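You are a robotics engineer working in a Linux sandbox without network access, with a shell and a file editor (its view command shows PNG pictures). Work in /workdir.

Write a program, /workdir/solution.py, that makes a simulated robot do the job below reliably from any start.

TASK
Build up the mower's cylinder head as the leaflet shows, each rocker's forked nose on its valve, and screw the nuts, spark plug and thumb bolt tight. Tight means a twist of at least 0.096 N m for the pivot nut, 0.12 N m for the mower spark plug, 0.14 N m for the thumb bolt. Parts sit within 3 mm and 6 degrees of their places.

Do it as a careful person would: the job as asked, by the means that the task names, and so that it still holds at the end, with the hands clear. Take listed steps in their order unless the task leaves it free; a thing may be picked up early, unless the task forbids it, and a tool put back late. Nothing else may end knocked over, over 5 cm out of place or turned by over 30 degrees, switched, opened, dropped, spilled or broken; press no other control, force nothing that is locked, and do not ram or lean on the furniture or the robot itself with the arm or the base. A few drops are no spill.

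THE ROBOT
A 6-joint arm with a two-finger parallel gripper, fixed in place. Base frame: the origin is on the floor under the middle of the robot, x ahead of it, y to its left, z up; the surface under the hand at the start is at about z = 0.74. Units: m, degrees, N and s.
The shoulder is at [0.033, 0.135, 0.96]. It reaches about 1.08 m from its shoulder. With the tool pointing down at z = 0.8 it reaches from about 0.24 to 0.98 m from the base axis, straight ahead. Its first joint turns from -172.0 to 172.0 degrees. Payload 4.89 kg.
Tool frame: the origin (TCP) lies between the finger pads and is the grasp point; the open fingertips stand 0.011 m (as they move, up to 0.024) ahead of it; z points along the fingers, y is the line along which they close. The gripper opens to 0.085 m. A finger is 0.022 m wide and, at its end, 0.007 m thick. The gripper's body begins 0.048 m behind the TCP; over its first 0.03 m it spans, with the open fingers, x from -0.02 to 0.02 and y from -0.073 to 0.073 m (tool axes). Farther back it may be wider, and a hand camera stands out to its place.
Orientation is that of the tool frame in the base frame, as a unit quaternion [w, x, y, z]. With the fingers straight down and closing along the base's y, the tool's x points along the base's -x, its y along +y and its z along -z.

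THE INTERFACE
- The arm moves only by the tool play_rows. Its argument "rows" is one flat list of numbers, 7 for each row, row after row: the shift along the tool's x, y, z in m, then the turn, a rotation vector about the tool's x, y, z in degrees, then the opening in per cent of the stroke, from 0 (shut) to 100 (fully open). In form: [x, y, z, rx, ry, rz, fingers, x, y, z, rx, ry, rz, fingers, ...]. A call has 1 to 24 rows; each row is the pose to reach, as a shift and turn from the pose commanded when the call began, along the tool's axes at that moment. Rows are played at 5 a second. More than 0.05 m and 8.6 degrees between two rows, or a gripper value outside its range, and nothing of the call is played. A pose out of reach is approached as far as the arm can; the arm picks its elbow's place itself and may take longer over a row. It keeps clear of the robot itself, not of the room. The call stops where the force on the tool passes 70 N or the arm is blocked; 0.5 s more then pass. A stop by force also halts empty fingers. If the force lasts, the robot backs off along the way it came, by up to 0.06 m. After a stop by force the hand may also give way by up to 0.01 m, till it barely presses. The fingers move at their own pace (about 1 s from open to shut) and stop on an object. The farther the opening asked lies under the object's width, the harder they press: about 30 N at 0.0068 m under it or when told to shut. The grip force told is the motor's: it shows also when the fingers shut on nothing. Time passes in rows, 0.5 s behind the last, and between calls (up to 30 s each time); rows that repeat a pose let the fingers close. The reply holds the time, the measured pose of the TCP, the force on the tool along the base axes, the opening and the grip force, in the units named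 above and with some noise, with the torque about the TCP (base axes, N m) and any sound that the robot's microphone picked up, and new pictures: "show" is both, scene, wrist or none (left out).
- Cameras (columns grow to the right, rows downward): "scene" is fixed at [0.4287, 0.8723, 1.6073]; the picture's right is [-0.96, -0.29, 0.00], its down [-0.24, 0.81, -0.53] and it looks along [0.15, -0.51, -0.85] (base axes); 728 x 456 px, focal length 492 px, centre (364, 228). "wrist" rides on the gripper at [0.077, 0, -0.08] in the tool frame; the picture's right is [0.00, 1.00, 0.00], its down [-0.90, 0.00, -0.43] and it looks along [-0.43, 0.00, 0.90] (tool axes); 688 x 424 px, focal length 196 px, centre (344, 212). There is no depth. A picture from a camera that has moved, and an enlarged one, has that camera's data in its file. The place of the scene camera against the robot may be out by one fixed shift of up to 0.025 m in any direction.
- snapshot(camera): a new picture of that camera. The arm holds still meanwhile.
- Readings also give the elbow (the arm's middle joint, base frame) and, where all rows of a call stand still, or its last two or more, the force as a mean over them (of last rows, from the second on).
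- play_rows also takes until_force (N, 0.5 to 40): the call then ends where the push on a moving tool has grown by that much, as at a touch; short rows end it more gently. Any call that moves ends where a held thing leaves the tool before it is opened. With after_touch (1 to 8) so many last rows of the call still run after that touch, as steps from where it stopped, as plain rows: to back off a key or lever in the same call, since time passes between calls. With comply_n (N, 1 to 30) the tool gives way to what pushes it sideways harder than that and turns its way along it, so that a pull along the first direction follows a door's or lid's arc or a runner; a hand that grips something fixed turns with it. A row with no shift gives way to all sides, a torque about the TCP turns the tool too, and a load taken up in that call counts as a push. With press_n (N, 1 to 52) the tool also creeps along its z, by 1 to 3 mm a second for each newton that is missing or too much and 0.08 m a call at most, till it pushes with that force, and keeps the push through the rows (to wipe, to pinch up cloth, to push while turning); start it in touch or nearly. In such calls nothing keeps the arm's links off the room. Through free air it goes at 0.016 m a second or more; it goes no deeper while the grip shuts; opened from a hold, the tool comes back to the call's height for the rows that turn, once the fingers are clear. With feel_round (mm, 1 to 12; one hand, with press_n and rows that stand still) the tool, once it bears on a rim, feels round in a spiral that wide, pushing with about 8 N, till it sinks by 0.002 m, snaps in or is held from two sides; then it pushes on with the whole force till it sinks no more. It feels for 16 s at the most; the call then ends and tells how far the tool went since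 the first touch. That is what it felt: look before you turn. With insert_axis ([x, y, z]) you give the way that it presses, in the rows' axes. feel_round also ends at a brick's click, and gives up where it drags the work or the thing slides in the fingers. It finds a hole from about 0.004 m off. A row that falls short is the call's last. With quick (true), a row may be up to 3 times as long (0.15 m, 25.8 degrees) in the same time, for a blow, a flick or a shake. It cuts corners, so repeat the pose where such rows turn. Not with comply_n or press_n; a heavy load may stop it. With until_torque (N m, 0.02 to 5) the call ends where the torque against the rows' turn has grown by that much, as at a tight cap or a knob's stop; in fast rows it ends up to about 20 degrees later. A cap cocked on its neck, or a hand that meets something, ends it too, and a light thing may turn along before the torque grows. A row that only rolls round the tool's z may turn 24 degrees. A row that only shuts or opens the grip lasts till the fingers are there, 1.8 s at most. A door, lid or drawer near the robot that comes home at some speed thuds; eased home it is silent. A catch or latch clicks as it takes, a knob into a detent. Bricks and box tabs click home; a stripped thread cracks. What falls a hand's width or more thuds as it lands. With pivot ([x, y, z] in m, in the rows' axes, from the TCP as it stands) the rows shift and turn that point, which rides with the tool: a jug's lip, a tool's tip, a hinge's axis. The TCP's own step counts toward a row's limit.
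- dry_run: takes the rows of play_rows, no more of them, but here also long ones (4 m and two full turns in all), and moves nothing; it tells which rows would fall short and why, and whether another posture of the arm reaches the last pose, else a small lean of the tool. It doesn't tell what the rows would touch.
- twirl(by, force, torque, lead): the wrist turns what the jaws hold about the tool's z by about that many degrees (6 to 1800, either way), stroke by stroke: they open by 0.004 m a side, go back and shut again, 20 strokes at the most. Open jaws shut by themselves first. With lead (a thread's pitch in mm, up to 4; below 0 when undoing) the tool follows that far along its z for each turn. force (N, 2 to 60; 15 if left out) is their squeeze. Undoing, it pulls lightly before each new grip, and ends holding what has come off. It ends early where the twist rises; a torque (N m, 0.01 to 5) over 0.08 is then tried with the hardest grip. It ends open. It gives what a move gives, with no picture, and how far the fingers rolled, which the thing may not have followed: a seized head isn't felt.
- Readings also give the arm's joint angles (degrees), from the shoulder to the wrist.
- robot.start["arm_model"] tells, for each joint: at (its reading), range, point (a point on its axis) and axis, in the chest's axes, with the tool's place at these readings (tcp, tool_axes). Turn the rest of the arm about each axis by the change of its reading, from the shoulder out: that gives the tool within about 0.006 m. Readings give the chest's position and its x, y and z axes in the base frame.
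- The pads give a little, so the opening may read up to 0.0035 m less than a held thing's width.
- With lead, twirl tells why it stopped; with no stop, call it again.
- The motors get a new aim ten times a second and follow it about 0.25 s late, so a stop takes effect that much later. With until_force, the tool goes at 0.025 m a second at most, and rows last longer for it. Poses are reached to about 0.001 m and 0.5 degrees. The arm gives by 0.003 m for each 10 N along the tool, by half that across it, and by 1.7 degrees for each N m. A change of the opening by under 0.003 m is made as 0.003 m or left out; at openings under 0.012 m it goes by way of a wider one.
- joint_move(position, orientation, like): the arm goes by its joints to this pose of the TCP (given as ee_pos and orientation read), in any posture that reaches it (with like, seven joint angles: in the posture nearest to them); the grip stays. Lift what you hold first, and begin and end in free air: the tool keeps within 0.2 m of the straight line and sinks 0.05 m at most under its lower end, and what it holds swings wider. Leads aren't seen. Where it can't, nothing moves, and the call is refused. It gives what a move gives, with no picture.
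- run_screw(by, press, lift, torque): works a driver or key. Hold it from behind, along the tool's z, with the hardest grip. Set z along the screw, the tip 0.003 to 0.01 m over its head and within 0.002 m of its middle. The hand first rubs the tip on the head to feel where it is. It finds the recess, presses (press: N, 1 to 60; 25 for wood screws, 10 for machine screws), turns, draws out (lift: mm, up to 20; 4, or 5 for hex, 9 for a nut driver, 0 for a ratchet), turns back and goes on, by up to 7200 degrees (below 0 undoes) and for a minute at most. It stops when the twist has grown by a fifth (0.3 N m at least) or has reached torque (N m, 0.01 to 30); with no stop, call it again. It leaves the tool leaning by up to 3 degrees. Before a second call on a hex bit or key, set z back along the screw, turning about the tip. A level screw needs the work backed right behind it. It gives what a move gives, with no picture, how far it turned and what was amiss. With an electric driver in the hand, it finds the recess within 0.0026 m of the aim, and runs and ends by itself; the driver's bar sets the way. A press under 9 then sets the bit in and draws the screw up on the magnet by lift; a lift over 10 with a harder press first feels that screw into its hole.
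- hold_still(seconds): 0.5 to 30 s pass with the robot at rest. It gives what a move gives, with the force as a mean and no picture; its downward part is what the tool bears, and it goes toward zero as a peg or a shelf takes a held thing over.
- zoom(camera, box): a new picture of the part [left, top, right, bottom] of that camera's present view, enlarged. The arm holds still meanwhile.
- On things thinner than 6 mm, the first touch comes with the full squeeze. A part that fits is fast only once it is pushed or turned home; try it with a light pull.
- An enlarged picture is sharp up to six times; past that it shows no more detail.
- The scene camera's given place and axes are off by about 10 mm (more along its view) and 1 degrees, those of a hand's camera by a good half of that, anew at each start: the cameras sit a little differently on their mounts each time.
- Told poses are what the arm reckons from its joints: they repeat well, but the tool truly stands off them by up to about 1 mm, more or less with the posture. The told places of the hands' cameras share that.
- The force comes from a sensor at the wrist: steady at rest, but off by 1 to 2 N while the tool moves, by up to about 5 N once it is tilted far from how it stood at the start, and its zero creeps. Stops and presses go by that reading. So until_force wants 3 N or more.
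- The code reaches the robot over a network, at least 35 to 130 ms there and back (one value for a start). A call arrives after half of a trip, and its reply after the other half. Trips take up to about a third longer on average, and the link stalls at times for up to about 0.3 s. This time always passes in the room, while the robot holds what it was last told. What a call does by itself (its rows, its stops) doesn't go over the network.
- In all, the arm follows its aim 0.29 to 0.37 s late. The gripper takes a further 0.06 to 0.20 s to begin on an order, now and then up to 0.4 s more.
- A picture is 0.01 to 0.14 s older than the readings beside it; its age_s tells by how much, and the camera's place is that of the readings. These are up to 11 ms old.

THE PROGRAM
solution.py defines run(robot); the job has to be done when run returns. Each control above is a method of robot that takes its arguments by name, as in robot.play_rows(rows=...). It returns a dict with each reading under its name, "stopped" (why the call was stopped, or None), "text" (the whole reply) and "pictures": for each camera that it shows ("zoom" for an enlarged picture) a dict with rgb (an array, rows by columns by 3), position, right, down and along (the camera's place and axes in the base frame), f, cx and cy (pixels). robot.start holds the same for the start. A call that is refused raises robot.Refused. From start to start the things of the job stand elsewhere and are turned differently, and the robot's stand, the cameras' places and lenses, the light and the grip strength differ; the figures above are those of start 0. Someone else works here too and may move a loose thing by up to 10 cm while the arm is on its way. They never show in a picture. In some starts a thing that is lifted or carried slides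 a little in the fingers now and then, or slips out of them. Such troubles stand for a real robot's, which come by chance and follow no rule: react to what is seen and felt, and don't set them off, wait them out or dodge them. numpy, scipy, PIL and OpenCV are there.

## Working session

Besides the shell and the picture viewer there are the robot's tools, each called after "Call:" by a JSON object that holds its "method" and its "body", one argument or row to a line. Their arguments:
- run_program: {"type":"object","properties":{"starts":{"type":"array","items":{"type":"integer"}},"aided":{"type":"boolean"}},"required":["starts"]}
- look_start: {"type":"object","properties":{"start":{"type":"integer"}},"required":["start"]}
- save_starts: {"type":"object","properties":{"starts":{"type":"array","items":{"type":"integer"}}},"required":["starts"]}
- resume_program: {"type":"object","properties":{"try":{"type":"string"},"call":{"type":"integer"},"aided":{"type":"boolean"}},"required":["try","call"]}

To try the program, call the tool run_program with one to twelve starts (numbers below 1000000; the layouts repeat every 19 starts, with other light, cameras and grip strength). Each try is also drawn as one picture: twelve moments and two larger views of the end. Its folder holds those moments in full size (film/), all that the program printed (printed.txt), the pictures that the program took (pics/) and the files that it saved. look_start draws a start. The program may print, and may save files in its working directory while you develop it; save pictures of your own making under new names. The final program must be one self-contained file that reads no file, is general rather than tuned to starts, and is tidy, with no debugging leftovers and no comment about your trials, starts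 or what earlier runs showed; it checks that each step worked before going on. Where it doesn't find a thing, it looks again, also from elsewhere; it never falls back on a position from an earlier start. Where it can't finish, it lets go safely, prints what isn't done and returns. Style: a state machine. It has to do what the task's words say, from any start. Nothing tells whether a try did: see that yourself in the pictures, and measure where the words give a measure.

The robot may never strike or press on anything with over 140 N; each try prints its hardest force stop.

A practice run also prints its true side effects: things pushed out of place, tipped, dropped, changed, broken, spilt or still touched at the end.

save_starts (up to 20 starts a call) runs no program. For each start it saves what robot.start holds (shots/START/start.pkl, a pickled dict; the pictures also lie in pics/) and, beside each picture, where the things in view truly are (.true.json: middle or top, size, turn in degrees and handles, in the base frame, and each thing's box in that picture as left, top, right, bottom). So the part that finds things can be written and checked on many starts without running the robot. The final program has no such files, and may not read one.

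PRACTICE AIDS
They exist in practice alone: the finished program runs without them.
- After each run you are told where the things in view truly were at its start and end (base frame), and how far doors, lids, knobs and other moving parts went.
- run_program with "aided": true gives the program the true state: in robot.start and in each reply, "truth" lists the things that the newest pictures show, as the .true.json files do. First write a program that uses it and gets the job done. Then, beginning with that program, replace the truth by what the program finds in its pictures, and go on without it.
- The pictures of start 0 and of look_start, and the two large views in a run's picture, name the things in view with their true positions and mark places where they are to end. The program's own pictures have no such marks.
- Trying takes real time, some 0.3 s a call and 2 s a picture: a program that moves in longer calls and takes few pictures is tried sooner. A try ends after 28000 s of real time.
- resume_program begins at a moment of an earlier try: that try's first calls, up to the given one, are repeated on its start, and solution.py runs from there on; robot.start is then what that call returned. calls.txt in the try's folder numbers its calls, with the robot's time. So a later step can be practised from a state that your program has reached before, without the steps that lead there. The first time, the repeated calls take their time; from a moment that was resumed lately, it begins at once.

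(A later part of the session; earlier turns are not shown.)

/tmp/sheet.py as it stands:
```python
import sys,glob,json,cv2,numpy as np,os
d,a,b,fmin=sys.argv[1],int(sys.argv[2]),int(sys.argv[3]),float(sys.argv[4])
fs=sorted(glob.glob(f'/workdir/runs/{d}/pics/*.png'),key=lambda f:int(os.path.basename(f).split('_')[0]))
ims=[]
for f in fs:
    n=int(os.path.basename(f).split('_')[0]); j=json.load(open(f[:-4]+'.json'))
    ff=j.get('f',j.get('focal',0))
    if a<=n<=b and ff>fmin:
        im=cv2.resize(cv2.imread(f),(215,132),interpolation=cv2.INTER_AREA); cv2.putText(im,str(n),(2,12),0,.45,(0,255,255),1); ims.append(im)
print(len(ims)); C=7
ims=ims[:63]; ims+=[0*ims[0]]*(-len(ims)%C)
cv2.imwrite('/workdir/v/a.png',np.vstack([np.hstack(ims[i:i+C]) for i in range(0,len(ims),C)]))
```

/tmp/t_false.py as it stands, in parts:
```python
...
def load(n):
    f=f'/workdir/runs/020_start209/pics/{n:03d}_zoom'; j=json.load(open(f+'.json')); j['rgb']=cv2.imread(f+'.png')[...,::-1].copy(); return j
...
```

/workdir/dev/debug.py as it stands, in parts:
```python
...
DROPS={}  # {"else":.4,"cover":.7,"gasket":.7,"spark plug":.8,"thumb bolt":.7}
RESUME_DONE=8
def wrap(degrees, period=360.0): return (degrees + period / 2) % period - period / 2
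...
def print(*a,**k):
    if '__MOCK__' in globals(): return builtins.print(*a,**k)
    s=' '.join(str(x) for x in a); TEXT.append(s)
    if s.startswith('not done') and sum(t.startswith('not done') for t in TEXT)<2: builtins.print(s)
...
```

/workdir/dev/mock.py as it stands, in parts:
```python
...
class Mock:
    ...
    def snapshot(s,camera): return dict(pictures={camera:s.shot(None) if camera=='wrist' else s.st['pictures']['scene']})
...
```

Call:
{"method": "run_program", "body": {
  "starts": [228,229,230,231,232,233,234,235,236,237],
  "aided": false
}}

```text
start 228: the program ran to its end; ended at 1716 s after 660 calls; force stops 0; side effects: none; picture: runs/022_start228/film.png
truly, at the start (base frame, m): cover gasket middle [0.677, 0.6, 0.762], turned -90.0 degrees; push rod middle [0.554, 0.185, 0.799], turned -90.0 degrees; rocker arm middle [0.613, 0.696, 0.758], turned -14.0 degrees; push rod middle [0.554, 0.139, 0.799], turned -90.0 degrees; rocker arm middle [0.512, 0.339, 0.758], turned 90.0 degrees; valve cover middle [0.638, 0.07, 0.784], turned -174.0 degrees; pivot nut middle [0.537, 0.474, 0.758], turned -68.0 degrees; pivot nut middle [0.79, 0.387, 0.748], turned -6.0 degrees; mower spark plug middle [0.552, 0.085, 0.806], turned -90.0 degrees; thumb bolt middle [0.509, 0.191, 0.755], turned 129.0 degrees
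truly, at the end (base frame, m): cover gasket middle [0.677, 0.369, 0.837], turned -90.0 degrees; valve cover middle [0.676, 0.37, 0.87], turned 90.0 degrees; mower spark plug middle [0.677, 0.282, 0.855], turned 75.0 degrees; thumb bolt middle [0.677, 0.37, 0.882], turned -171.0 degrees; mower cylinder head middle [0.677, 0.342, 0.815], turned -90.0 degrees; engine board middle [0.642, 0.35, 0.761], turned -90.0 degrees; engine leaflet middle [0.951, 0.342, 0.873], turned -99.0 degrees
done: gasket
done: push rod
done: push rod
done: rocker
done: rocker
pick: the fingers did not close on the nut
pick: the nut is not to be made out in the fingers
done: nut
done: nut
done: spark plug
locate: the cover is not where it was
locate: the cover is not where it was
locate: the cover is not where it was
done: cover
done: thumb bolt

start 229: the program ran to its end; ended at 1922 s after 742 calls; force stops 0; side effects: none; picture: runs/022_start229/film.png
truly, at the start (base frame, m): cover gasket middle [0.677, 0.45, 0.762], turned -90.0 degrees; push rod middle [0.554, 0.035, 0.799], turned -90.0 degrees; rocker arm middle [0.554, 0.531, 0.758], turned -41.0 degrees; push rod middle [0.554, -0.011, 0.799], turned -90.0 degrees; rocker arm middle [0.484, 0.359, 0.745], turned 179.0 degrees; valve cover middle [0.705, -0.097, 0.784], turned 57.0 degrees; pivot nut middle [0.49, 0.202, 0.748], turned -24.0 degrees; pivot nut middle [0.787, 0.325, 0.748], turned 90.0 degrees; mower spark plug middle [0.552, -0.065, 0.806], turned -90.0 degrees; thumb bolt middle [0.631, 0.037, 0.761], turned 15.0 degrees
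truly, at the end (base frame, m): cover gasket middle [0.677, 0.22, 0.837], turned 90.0 degrees; valve cover middle [0.677, 0.22, 0.87], turned 90.0 degrees; mower spark plug middle [0.677, 0.132, 0.855], turned 34.0 degrees; thumb bolt middle [0.677, 0.22, 0.882], turned 66.0 degrees; mower cylinder head middle [0.677, 0.192, 0.815], turned -90.0 degrees; engine board middle [0.642, 0.2, 0.761], turned -90.0 degrees; engine leaflet middle [0.918, 0.273, 0.873], turned -90.0 degrees
done: gasket
done: push rod
done: push rod
done: rocker
pick: the rocker slipped out
insert: the arm was stopped on its way
pick: the rocker slipped out
done: rocker
done: nut
done: nut
done: spark plug
pick: the cover slipped out
done: cover
done: thumb bolt

start 230: the program ran to its end; ended at 1273 s after 443 calls; force stops 0; side effects: none; picture: runs/022_start230/film.png
truly, at the start (base frame, m): cover gasket middle [0.627, 0.4, 0.762], turned -90.0 degrees; push rod middle [0.504, -0.015, 0.799], turned -90.0 degrees; rocker arm middle [0.501, 0.497, 0.758], turned 162.0 degrees; push rod middle [0.504, -0.061, 0.799], turned -90.0 degrees; rocker arm middle [0.465, 0.149, 0.758], turned -52.0 degrees; valve cover middle [0.658, -0.165, 0.784], turned -161.0 degrees; pivot nut middle [0.501, 0.382, 0.758], turned -71.0 degrees; pivot nut middle [0.604, -0.01, 0.758], turned 114.0 degrees; mower spark plug middle [0.502, -0.115, 0.806], turned -90.0 degrees; thumb bolt middle [0.494, -0.255, 0.749], turned -98.0 degrees; mower cylinder head middle [0.627, 0.142, 0.815], turned -90.0 degrees; engine board middle [0.592, 0.15, 0.761], turned -90.0 degrees; engine leaflet middle [0.869, 0.048, 0.873], turned -88.0 degrees
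truly, at the end (base frame, m): cover gasket middle [0.627, 0.17, 0.837], turned -90.0 degrees; valve cover middle [0.627, 0.169, 0.87], turned 90.0 degrees; mower spark plug middle [0.627, 0.082, 0.855], turned 33.0 degrees; thumb bolt middle [0.627, 0.17, 0.882], turned 67.0 degrees; mower cylinder head middle [0.627, 0.142, 0.815], turned -90.0 degrees; engine board middle [0.592, 0.15, 0.761], turned -90.0 degrees; engine leaflet middle [0.869, 0.048, 0.873], turned -88.0 degrees
done: gasket
done: push rod
done: push rod
done: rocker
done: rocker
done: nut
done: nut
done: spark plug
done: cover
done: thumb bolt

start 231: the program ran to its end; ended at 1567 s after 563 calls; force stops 0; side effects: none; picture: runs/022_start231/film.png
truly, at the start (base frame, m): cover gasket middle [0.514, 0.514, 0.762], turned -45.0 degrees; push rod middle [0.721, 0.133, 0.799], turned -45.0 degrees; rocker arm middle [0.403, 0.586, 0.752], turned 179.0 degrees; push rod middle [0.753, 0.101, 0.799], turned -45.0 degrees; rocker arm middle [0.65, 0.502, 0.758], turned 34.0 degrees; valve cover middle [0.971, 0.159, 0.784], turned 121.0 degrees; pivot nut middle [0.337, 0.455, 0.758], turned -74.0 degrees; pivot nut middle [0.761, 0.201, 0.758], turned 78.0 degrees; mower spark plug middle [0.79, 0.061, 0.806], turned -45.0 degrees; thumb bolt middle [0.875, -0.015, 0.754], turned -11.0 degrees; mower cylinder head middle [0.696, 0.332, 0.815], turned -45.0 degrees; engine board middle [0.666, 0.312, 0.761], turned -45.0 degrees
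truly, at the end (base frame, m): cover gasket middle [0.677, 0.352, 0.837], turned -45.0 degrees; valve cover middle [0.677, 0.352, 0.87], turned -45.0 degrees; mower spark plug middle [0.739, 0.289, 0.855], turned 50.0 degrees; thumb bolt middle [0.677, 0.351, 0.882], turned -21.0 degrees; mower cylinder head middle [0.696, 0.332, 0.815], turned -45.0 degrees; engine board middle [0.666, 0.312, 0.761], turned -45.0 degrees; engine leaflet middle [0.817, 0.541, 0.873], turned -47.0 degrees
done: gasket
done: push rod
done: push rod
done: rocker
pick: the fingers met something 3 mm too early
done: rocker
done: nut
done: nut
done: spark plug
done: cover
done: thumb bolt

start 232: the program ran to its end; ended at 1337 s after 478 calls; force stops 0; side effects: none; picture: runs/022_start232/film.png
truly, at the start (base frame, m): cover gasket middle [0.727, 0.5, 0.762], turned -90.0 degrees; push rod middle [0.604, 0.085, 0.799], turned -90.0 degrees; rocker arm middle [0.637, 0.616, 0.758], turned 122.0 degrees; push rod middle [0.604, 0.039, 0.799], turned -90.0 degrees; rocker arm middle [0.561, 0.578, 0.758], turned 152.0 degrees; valve cover middle [0.778, -0.044, 0.784], turned 167.0 degrees; pivot nut middle [0.615, 0.113, 0.758], turned 84.0 degrees; pivot nut middle [0.616, 0.311, 0.758], turned -63.0 degrees; mower spark plug middle [0.602, -0.015, 0.806], turned -90.0 degrees; thumb bolt middle [0.647, -0.039, 0.762], turned -122.0 degrees
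truly, at the end (base frame, m): cover gasket middle [0.728, 0.27, 0.837], turned -90.0 degrees; valve cover middle [0.728, 0.27, 0.87], turned -90.0 degrees; mower spark plug middle [0.727, 0.182, 0.855], turned 34.0 degrees; thumb bolt middle [0.727, 0.27, 0.882], turned 66.0 degrees; mower cylinder head middle [0.727, 0.242, 0.815], turned -90.0 degrees; engine board middle [0.692, 0.25, 0.761], turned -90.0 degrees; engine leaflet middle [0.945, 0.333, 0.873], turned -89.0 degrees
done: gasket
done: push rod
done: push rod
done: rocker
done: rocker
done: nut
done: nut
done: spark plug
done: cover
done: thumb bolt

start 233: the program ran to its end; ended at 1534 s after 646 calls; force stops 0; side effects: none; picture: runs/022_start233/film.png
truly, at the start (base frame, m): cover gasket middle [0.727, 0.55, 0.762], turned -90.0 degrees; push rod middle [0.604, 0.135, 0.799], turned -90.0 degrees; rocker arm middle [0.616, 0.544, 0.758], turned -72.0 degrees; push rod middle [0.604, 0.089, 0.799], turned -90.0 degrees; rocker arm middle [0.737, 0.65, 0.758], turned -143.0 degrees; valve cover middle [0.731, 0.036, 0.784], turned -140.0 degrees; pivot nut middle [0.584, 0.315, 0.758], turned 98.0 degrees; pivot nut middle [0.599, 0.254, 0.758], turned 101.0 degrees; mower spark plug middle [0.602, 0.035, 0.806], turned -90.0 degrees; thumb bolt middle [0.586, -0.08, 0.756], turned -58.0 degrees; mower cylinder head middle [0.727, 0.292, 0.815], turned -90.0 degrees; engine board middle [0.692, 0.3, 0.761], turned -90.0 degrees
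truly, at the end (base frame, m): cover gasket middle [0.728, 0.32, 0.837], turned -90.0 degrees; push rod middle [0.704, 0.346, 0.817], turned -61.0 degrees; rocker arm middle [0.727, 0.346, 0.864], turned -89.0 degrees; push rod middle [0.704, 0.294, 0.817], turned -60.0 degrees; rocker arm middle [0.737, 0.312, 0.839], turned 23.0 degrees; valve cover middle [0.731, 0.036, 0.784], turned -140.0 degrees; pivot nut middle [0.584, 0.315, 0.758], turned 98.0 degrees; pivot nut middle [0.599, 0.254, 0.758], turned 101.0 degrees; mower spark plug middle [0.602, 0.035, 0.806], turned -90.0 degrees; mower cylinder head middle [0.727, 0.293, 0.815], turned -90.0 degrees; engine leaflet middle [0.981, 0.296, 0.873], turned -92.0 degrees; engine board middle [0.692, 0.3, 0.761], turned -90.0 degrees
find_bench: the views of the head disagree
done: gasket
done: push rod
done: push rod
done: rocker
insert: the arm was stopped on its way
pick: the fingers did not close on the rocker
pick: the rocker slipped out
locate: the rocker is not where it was
pick: the fingers did not close on the rocker
locate: the rocker is not where it was
locate: no way to take the rocker
locate: the rocker is not where it was
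locate: no way to take the rocker
locate: no way to take the rocker
pick: the fingers met something 4 mm too early
locate: no way to take the rocker
locate: the rocker is not where it was
not done: rocker
not done: nut
not done: nut
not done: spark plug
not done: cover
not done: thumb bolt

start 234: the program ran to its end; ended at 1298 s after 465 calls; force stops 0; side effects: none; picture: runs/022_start234/film.png
truly, at the start (base frame, m): cover gasket middle [0.727, 0.5, 0.762], turned -90.0 degrees; push rod middle [0.604, 0.085, 0.799], turned -90.0 degrees; rocker arm middle [0.569, 0.545, 0.758], turned -74.0 degrees; push rod middle [0.604, 0.039, 0.799], turned -90.0 degrees; rocker arm middle [0.558, 0.424, 0.758], turned 20.0 degrees; valve cover middle [0.698, 0.023, 0.784], turned -92.0 degrees; pivot nut middle [0.63, 0.47, 0.758], turned 71.0 degrees; pivot nut middle [0.788, 0.398, 0.758], turned 154.0 degrees; mower spark plug middle [0.602, -0.015, 0.806], turned -90.0 degrees; thumb bolt middle [0.602, 0.148, 0.762], turned 156.0 degrees
truly, at the end (base frame, m): cover gasket middle [0.727, 0.27, 0.837], turned -90.0 degrees; valve cover middle [0.727, 0.27, 0.87], turned -90.0 degrees; mower spark plug middle [0.727, 0.182, 0.855], turned 0.0 degrees; thumb bolt middle [0.727, 0.27, 0.882], turned 71.0 degrees; mower cylinder head middle [0.727, 0.243, 0.815], turned -90.0 degrees; engine leaflet middle [0.978, 0.174, 0.873], turned -82.0 degrees; engine board middle [0.692, 0.25, 0.761], turned -90.0 degrees
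done: gasket
done: push rod
done: push rod
done: rocker
done: rocker
done: nut
done: nut
done: spark plug
done: cover
done: thumb bolt

start 235: the program ran to its end; ended at 1518 s after 547 calls; force stops 0; side effects: none; picture: runs/022_start235/film.png
truly, at the start (base frame, m): cover gasket middle [0.655, -0.443, 0.762], turned -135.0 degrees; push rod middle [0.275, -0.65, 0.799], turned -135.0 degrees; rocker arm middle [0.647, -0.269, 0.758], turned 161.0 degrees; push rod middle [0.243, -0.682, 0.799], turned -135.0 degrees; rocker arm middle [0.436, -0.511, 0.758], turned 127.0 degrees; valve cover middle [0.268, -0.879, 0.784], turned -44.0 degrees; pivot nut middle [0.61, -0.556, 0.758], turned -125.0 degrees; pivot nut middle [0.526, -0.424, 0.758], turned 58.0 degrees; mower spark plug middle [0.203, -0.719, 0.806], turned -135.0 degrees; thumb bolt middle [0.34, -0.815, 0.762], turned 146.0 degrees; mower cylinder head middle [0.473, -0.625, 0.815], turned -135.0 degrees; engine board middle [0.454, -0.595, 0.761], turned -135.0 degrees
truly, at the end (base frame, m): cover gasket middle [0.491, -0.601, 0.837], turned -133.0 degrees; valve cover middle [0.491, -0.6, 0.87], turned -133.0 degrees; mower spark plug middle [0.431, -0.665, 0.855], turned -159.0 degrees; thumb bolt middle [0.491, -0.601, 0.882], turned -4.0 degrees; mower cylinder head middle [0.472, -0.621, 0.815], turned -133.0 degrees; engine board middle [0.454, -0.595, 0.761], turned -135.0 degrees; engine leaflet middle [0.694, -0.78, 0.873], turned -125.0 degrees
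done: gasket
done: push rod
done: push rod
done: rocker
done: rocker
pick: the nut slipped out
pick: the arm was stopped on its way
done: nut
done: nut
done: spark plug
done: cover
done: thumb bolt

start 236: the program ran to its end; ended at 1512 s after 554 calls; force stops 0; side effects: none; picture: runs/022_start236/film.png
truly, at the start (base frame, m): cover gasket middle [0.827, 0.55, 0.762], turned -90.0 degrees; push rod middle [0.704, 0.135, 0.799], turned -90.0 degrees; rocker arm middle [0.708, 0.424, 0.758], turned -72.0 degrees; push rod middle [0.704, 0.089, 0.799], turned -90.0 degrees; rocker arm middle [0.68, 0.615, 0.758], turned 126.0 degrees; valve cover middle [0.834, -0.017, 0.784], turned -7.0 degrees; pivot nut middle [0.692, 0.33, 0.758], turned -121.0 degrees; pivot nut middle [0.781, 0.659, 0.758], turned -76.0 degrees; mower spark plug middle [0.702, 0.035, 0.806], turned -90.0 degrees; thumb bolt middle [0.699, 0.212, 0.762], turned -63.0 degrees
truly, at the end (base frame, m): cover gasket middle [0.827, 0.321, 0.837], turned -90.0 degrees; valve cover middle [0.827, 0.321, 0.87], turned 90.0 degrees; mower spark plug middle [0.827, 0.232, 0.855], turned -23.0 degrees; thumb bolt middle [0.827, 0.32, 0.882], turned 73.0 degrees; mower cylinder head middle [0.827, 0.293, 0.815], turned -90.0 degrees; engine board middle [0.792, 0.3, 0.761], turned -90.0 degrees; engine leaflet middle [1.055, 0.267, 0.873], turned -87.0 degrees
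done: gasket
done: push rod
done: push rod
pick: the rocker slipped out
locate: the rocker is not where it was
done: rocker
done: rocker
done: nut
done: nut
done: spark plug
done: cover
done: thumb bolt

start 237: the program ran to its end; ended at 1299 s after 462 calls; force stops 0; side effects: none; picture: runs/022_start237/film.png
truly, at the start (base frame, m): cover gasket middle [0.627, 0.55, 0.762], turned -90.0 degrees; push rod middle [0.504, 0.135, 0.799], turned -90.0 degrees; rocker arm middle [0.62, 0.656, 0.758], turned -103.0 degrees; push rod middle [0.504, 0.089, 0.799], turned -90.0 degrees; rocker arm middle [0.522, 0.477, 0.758], turned -65.0 degrees; valve cover middle [0.633, 0.091, 0.784], turned -122.0 degrees; pivot nut middle [0.492, 0.36, 0.758], turned -166.0 degrees; pivot nut middle [0.505, 0.656, 0.758], turned 103.0 degrees; mower spark plug middle [0.502, 0.035, 0.806], turned -90.0 degrees; thumb bolt middle [0.47, 0.25, 0.755], turned 116.0 degrees; mower cylinder head middle [0.627, 0.292, 0.815], turned -90.0 degrees; engine board middle [0.592, 0.3, 0.761], turned -90.0 degrees
truly, at the end (base frame, m): cover gasket middle [0.627, 0.32, 0.837], turned -90.0 degrees; valve cover middle [0.626, 0.32, 0.87], turned 90.0 degrees; mower spark plug middle [0.627, 0.232, 0.855], turned 75.0 degrees; thumb bolt middle [0.627, 0.32, 0.882], turned -110.0 degrees; mower cylinder head middle [0.627, 0.292, 0.815], turned -90.0 degrees; engine leaflet middle [0.872, 0.281, 0.873], turned -84.0 degrees; engine board middle [0.592, 0.3, 0.761], turned -90.0 degrees
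done: gasket
done: push rod
done: push rod
done: rocker
done: rocker
done: nut
done: nut
done: spark plug
done: cover
done: thumb bolt
```

```bash
cd /workdir; python3 /tmp/sheet.py 022_start233 215 650 700
```

```text
33
```

View /workdir/v/a.png

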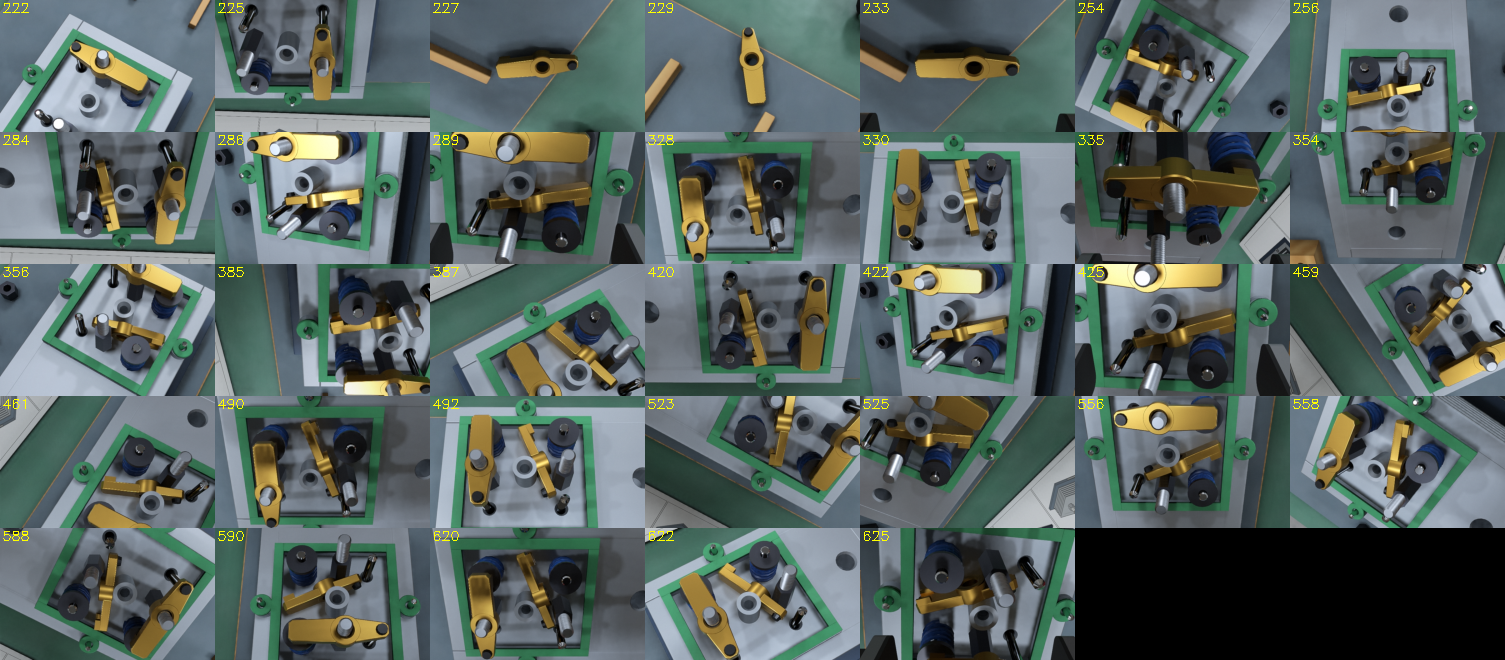

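```bash
cd /workdir; sed -n 230,256p runs/022_start233/calls.txt; ls runs/022_start233/pics | grep "^2[345].*png"; python3 - <<'EOF'
import cv2,glob,numpy as np
fs=[f for f in sorted(glob.glob('/workdir/runs/022_start233/pics/2[345]*.png')) if 232<int(f.split('/')[-1][:3])<257]
ims=[cv2.resize(cv2.imread(f),(516,318)) for f in fs]
for im,f in zip(ims,fs): cv2.putText(im,f.split('/')[-1],(2,14),0,.5,(0,255,255),1)
ims+=[0*ims[0]]*(-len(ims)%3)
cv2.imwrite('/workdir/v/a.png',np.vstack([np.hstack(ims[i:i+3]) for i in range(0,len(ims),3)]))
EOF
```

```text
230 386.1 s play_rows
231 386.1 s zoom
232 388.9 s play_rows
233 389.0 s zoom
234 391.8 s play_rows
235 391.9 s zoom
236 394.5 s play_rows
237 394.6 s zoom
238 397.4 s play_rows
239 397.5 s zoom
240 401.7 s play_rows
241 401.8 s zoom
242 405.1 s play_rows
243 405.1 s zoom
244 408.0 s play_rows
245 408.1 s zoom
246 441.1 s play_rows
247 441.2 s zoom
248 445.4 s play_rows
249 445.5 s zoom
250 459.4 s play_rows
251 461.7 s play_rows
252 461.8 s zoom
253 463.9 s play_rows
254 465.0 s play_rows
255 466.1 s play_rows
256 467.2 s play_rows
233_zoom.png
245_zoom.png
254_zoom.png
256_zoom.png
259_zoom.png
```

View /workdir/v/a.png

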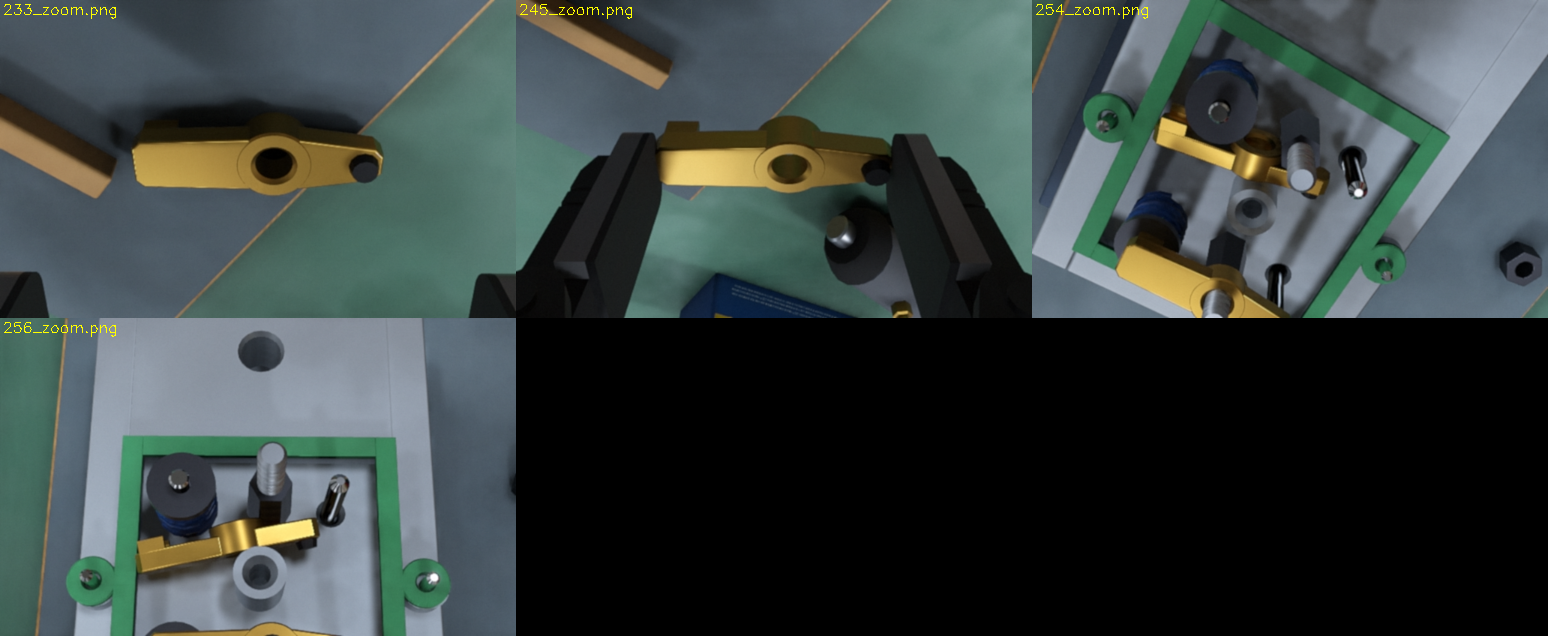

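```bash
cd /workdir; python3 /tmp/sheet.py 022_start235 230 400 560
```

```text
21
```

View /workdir/v/a.png

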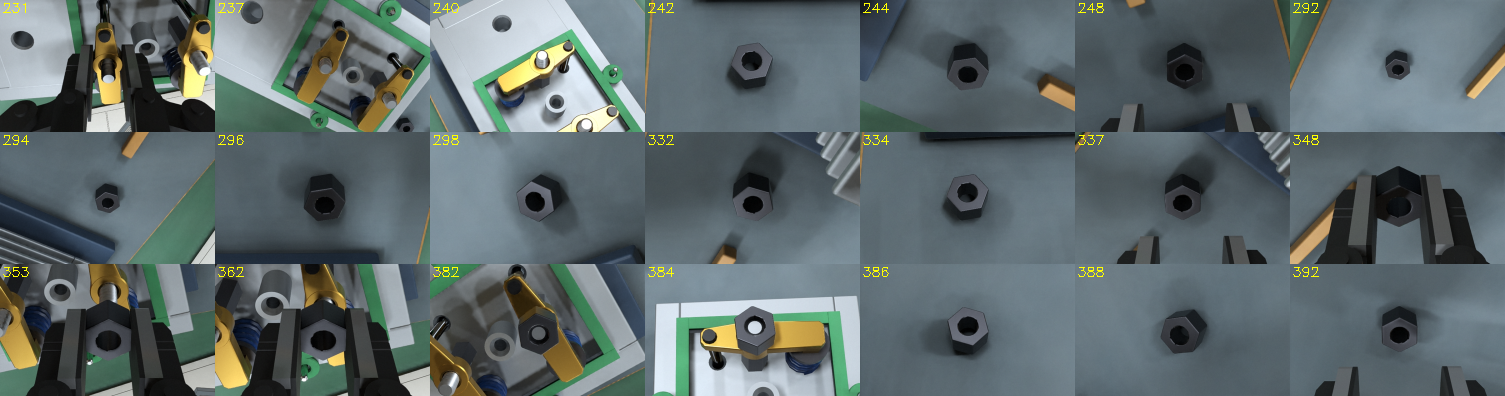

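```bash
cd /workdir; python3 - <<'EOF'
import glob,json,os,numpy as np
d='/workdir/runs/022_start235'
calls=[l.split() for l in open(d+'/calls.txt')]
z=[c for c in calls if c[3] in('zoom','snapshot')]
fs=sorted(glob.glob(d+'/pics/*.json'),key=lambda f:int(os.path.basename(f).split('_')[0]))
print(len(z),len(fs),[os.path.basename(f) for f in fs[:6]])
for f in fs:
    n=int(os.path.basename(f).split('_')[0])
    if 290<=n<=312:
        j=json.load(open(f)); print(n,j['position'],j['along'],j['right'],j['f'])
print([' '.join(c) for c in calls[283:312]])
EOF
ls runs/022_start235/film
```

```text
140 142 ['000_wrist.json', '000_scene.json', '001_scene.json', '003_zoom.json', '006_zoom.json', '008_zoom.json']
292 [0.5612, -0.302, 0.9675] [-0.1709, -0.6265, -0.7604] [0.9648, -0.263, -0.0002] 1088.1
294 [0.6431, -0.4325, 0.9656] [-0.1715, -0.6264, -0.7603] [0.9647, -0.2636, -0.0005] 1087.2
296 [0.663, -0.5015, 0.8885] [-0.4618, -0.461, -0.7578] [0.7075, -0.7067, -0.0013] 1137.6
298 [0.6591, -0.5933, 0.8949] [-0.4974, 0.1885, -0.8468] [0.2416, -0.9074, -0.3439] 1140.9
308 [0.7305, -0.4005, 1.0334] [0.4032, 0.116, -0.9077] [-0.2503, 0.9681, 0.0125] 375.9
310 [0.6693, -0.246, 1.0469] [0.1635, 0.0486, -0.9854] [-0.2569, 0.9665, 0.005] 377.9
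312 [0.463, -0.4499, 1.0479] [0.1654, 0.051, -0.985] [-0.2568, 0.9664, 0.007] 378.9
['284 489.3 s zoom', '285 493.3 s play_rows', '286 493.4 s zoom', '287 496.4 s play_rows', '288 496.5 s zoom', '289 499.9 s play_rows', '290 500.0 s zoom', '291 523.9 s play_rows', '292 523.9 s zoom', '293 528.0 s play_rows', '294 528.1 s zoom', '295 530.2 s play_rows', '296 534.2 s play_rows', '297 534.3 s zoom', '298 536.4 s play_rows', '299 537.5 s play_rows', '300 538.6 s play_rows', '301 539.7 s play_rows', '302 540.8 s play_rows', '303 542.5 s play_rows', '304 543.7 s play_rows', '305 545.2 s play_rows', '306 546.3 s play_rows', '307 547.2 s play_rows', '308 547.3 s zoom', '309 553.2 s play_rows', '310 554.7 s play_rows', '311 555.6 s play_rows', '312 555.6 s zoom']
00_0s.png
01_38s.png
02_96s.png
03_138s.png
04_191s.png
05_271s.png
06_342s.png
07_493s.png
08_793s.png
09_1091s.png
10_1276s.png
11_1518s.png
```

```bash
cd /workdir; python3 - <<'EOF'
import glob,json,os,numpy as np
d='/workdir/runs/022_start235'
calls=[l.split() for l in open(d+'/calls.txt')]
z=[c for c in calls if c[3] in('zoom','snapshot')]
fs=sorted(glob.glob(d+'/pics/*.json'),key=lambda f:int(os.path.basename(f).split('_')[0]))[2:]
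for c,f in zip(z,fs):
    n=int(os.path.basename(f).split('_')[0])
    if 290<=n<=310: print(n,c)
print([' '.join(c) for c in calls[243:275]])
EOF
sed -i 's/^RESUME_DONE=8/RESUME_DONE=5/' dev/debug.py
```

```text
292 ['255', '443.6', 's', 'zoom']
294 ['257', '446.3', 's', 'zoom']
296 ['259', '449.0', 's', 'zoom']
298 ['261', '451.9', 's', 'zoom']
308 ['270', '468.6', 's', 'zoom']
310 ['272', '471.1', 's', 'zoom']
['244 397.2 s zoom', '245 399.6 s play_rows', '246 399.7 s zoom', '247 403.0 s play_rows', '248 403.0 s zoom', '249 406.9 s play_rows', '250 406.9 s zoom', '251 411.9 s play_rows', '252 412.7 s play_rows', '253 412.8 s zoom', '254 443.5 s play_rows', '255 443.6 s zoom', '256 446.2 s play_rows', '257 446.3 s zoom', '258 448.9 s play_rows', '259 449.0 s zoom', '260 451.9 s play_rows', '261 451.9 s zoom', '262 454.2 s play_rows', '263 455.8 s play_rows', '264 457.3 s play_rows', '265 458.6 s play_rows', '266 459.9 s play_rows', '267 461.4 s play_rows', '268 466.4 s play_rows', '269 468.5 s play_rows', '270 468.6 s zoom', '271 471.0 s play_rows', '272 471.1 s zoom', '273 474.1 s play_rows', '274 474.2 s zoom', '275 477.1 s play_rows']
```

```bash
cd /workdir; cat > solution.py <<'EOF'
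def run(robot):
    s=robot.start
    print({k:s[k] for k in ('time','ee_pos','orientation','force','stopped','joint angles','width') if k in s})
    r=robot.snapshot(camera='scene'); robot.snapshot(camera='wrist')
    print([(t['name'],t['centre'],t['yaw']) for t in r['truth'] if 'head' in t['name'] or 'nut' in t['name']])
EOF
```

```text
(no output)
```

Call:
{"method": "resume_program", "body": {
  "try": "022_start235",
  "call": 263,
  "aided": true
}}

```text
start 235: the program ran to its end; ended at 456 s after 2 calls; force stops 0; side effects: mh head is still touched; picture: runs/023_start235/film.png
truly, at the start (base frame, m): cover gasket middle [0.655, -0.443, 0.762], turned -135.0 degrees; push rod middle [0.275, -0.65, 0.799], turned -135.0 degrees; rocker arm middle [0.647, -0.269, 0.758], turned 161.0 degrees; push rod middle [0.243, -0.682, 0.799], turned -135.0 degrees; rocker arm middle [0.436, -0.511, 0.758], turned 127.0 degrees; valve cover middle [0.268, -0.879, 0.784], turned -44.0 degrees; pivot nut middle [0.61, -0.556, 0.758], turned -125.0 degrees; pivot nut middle [0.526, -0.424, 0.758], turned 58.0 degrees; mower spark plug middle [0.203, -0.719, 0.806], turned -135.0 degrees; thumb bolt middle [0.34, -0.815, 0.762], turned 146.0 degrees; mower cylinder head middle [0.473, -0.625, 0.815], turned -135.0 degrees; engine board middle [0.454, -0.595, 0.761], turned -135.0 degrees
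truly, at the end (base frame, m): cover gasket middle [0.491, -0.6, 0.837], turned -133.0 degrees; push rod middle [0.491, -0.565, 0.817], turned -132.0 degrees; rocker arm middle [0.509, -0.582, 0.864], turned -133.0 degrees; valve cover middle [0.268, -0.879, 0.784], turned -44.0 degrees; pivot nut middle [0.608, -0.555, 0.758], turned -125.0 degrees; pivot nut middle [0.526, -0.424, 0.758], turned 58.0 degrees; mower spark plug middle [0.203, -0.719, 0.806], turned -135.0 degrees; thumb bolt middle [0.338, -0.818, 0.761], turned -150.0 degrees; mower cylinder head middle [0.472, -0.621, 0.815], turned -133.0 degrees; engine board middle [0.454, -0.595, 0.761], turned -135.0 degrees; engine leaflet middle [0.694, -0.78, 0.873], turned -125.0 degrees; brake cylinder middle [0.864, -0.341, 0.763], turned -147.0 degrees; ignition coil box middle [0.938, -0.408, 0.767], turned -129.0 degrees
{'time': 455.8, 'ee_pos': [0.582, -0.5886, 0.8247], 'orientation': [-0.169, 0.977, 0.132, -0.018], 'force': [3.6, -1.6, -1.5], 'stopped': "stopped in row 1: the force on the tool changed by as much as was asked; the commanded pose now lies on the row's line, as far along as the tool got", 'joint angles': [-59.9, 60.8, 0.0, 41.3, 83.2, 84.6, 103.8], 'width': 0.0319}
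[('pivot nut', [0.608, -0.555, 0.758], -125.0), ('pivot nut', [0.526, -0.424, 0.758], 58.0), ('mower cylinder head', [0.472, -0.621, 0.815], -133.0)]
```

```bash
cd /workdir; cp dev/final_v2.py solution.py; python3 /tmp/sheet.py 022_start228 235 640 420
```

```text
65
```

View /workdir/v/a.png

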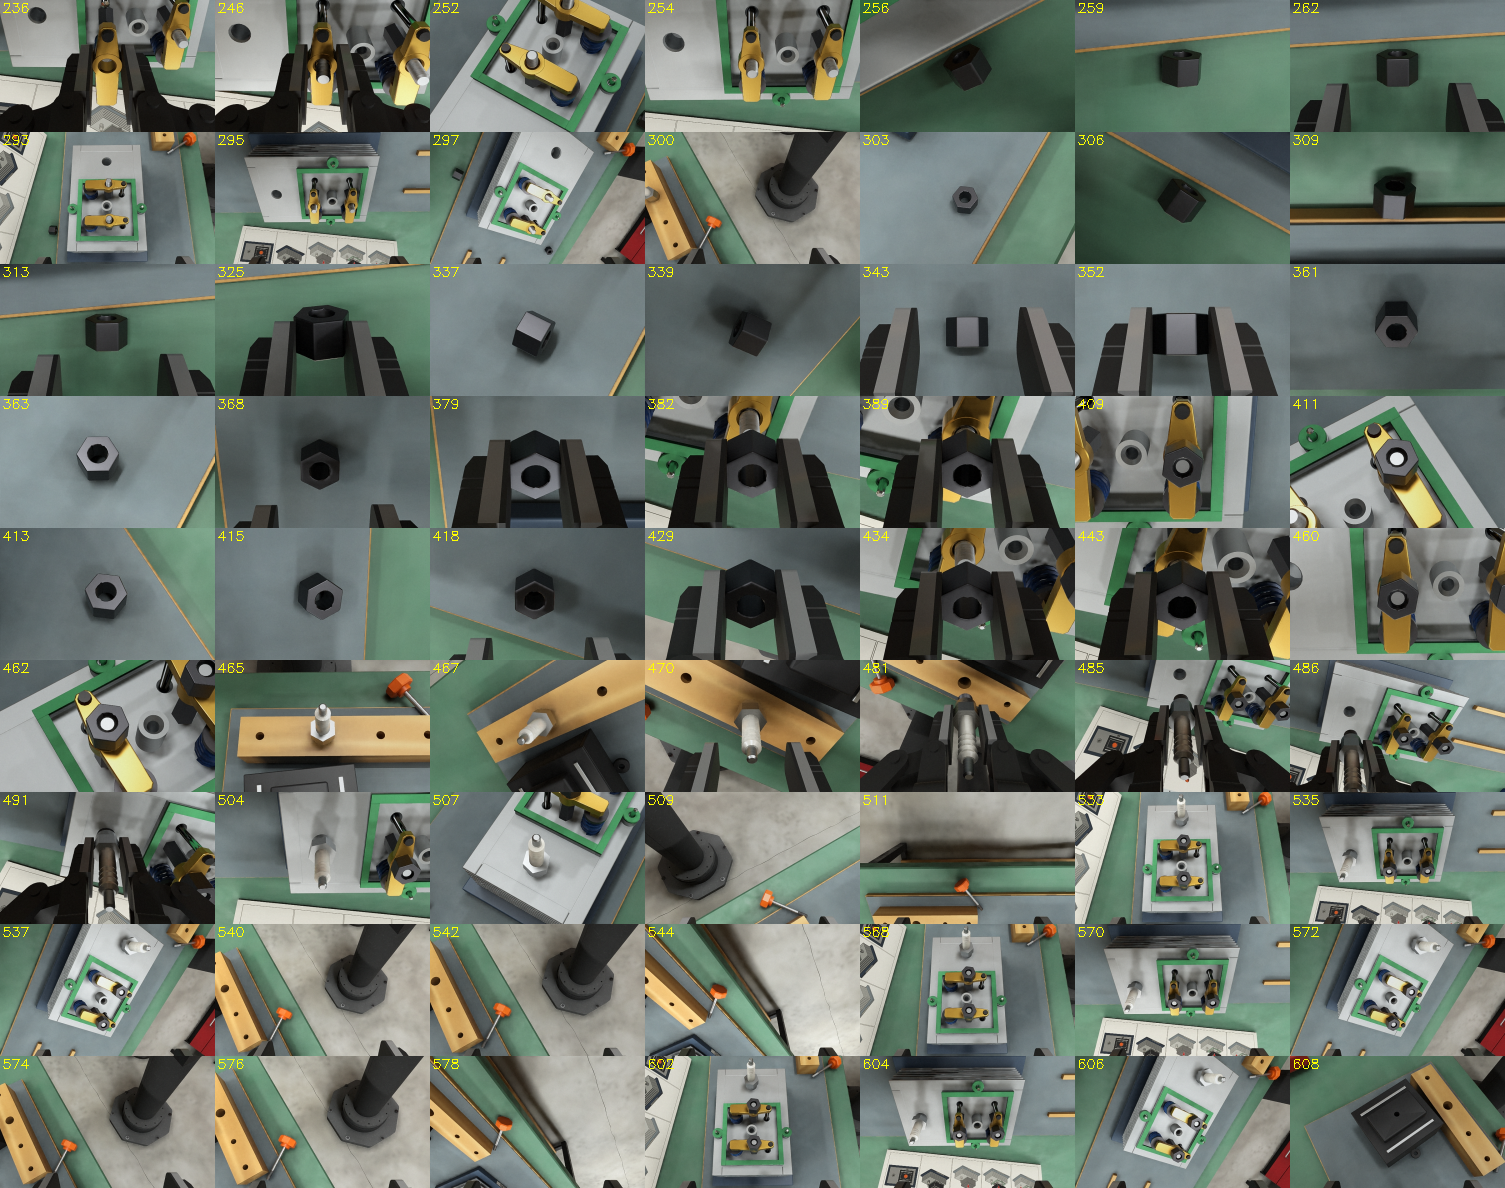

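```bash
cd /workdir; python3 /tmp/sheet.py 022_start229 205 480 520
```

```text
34
```

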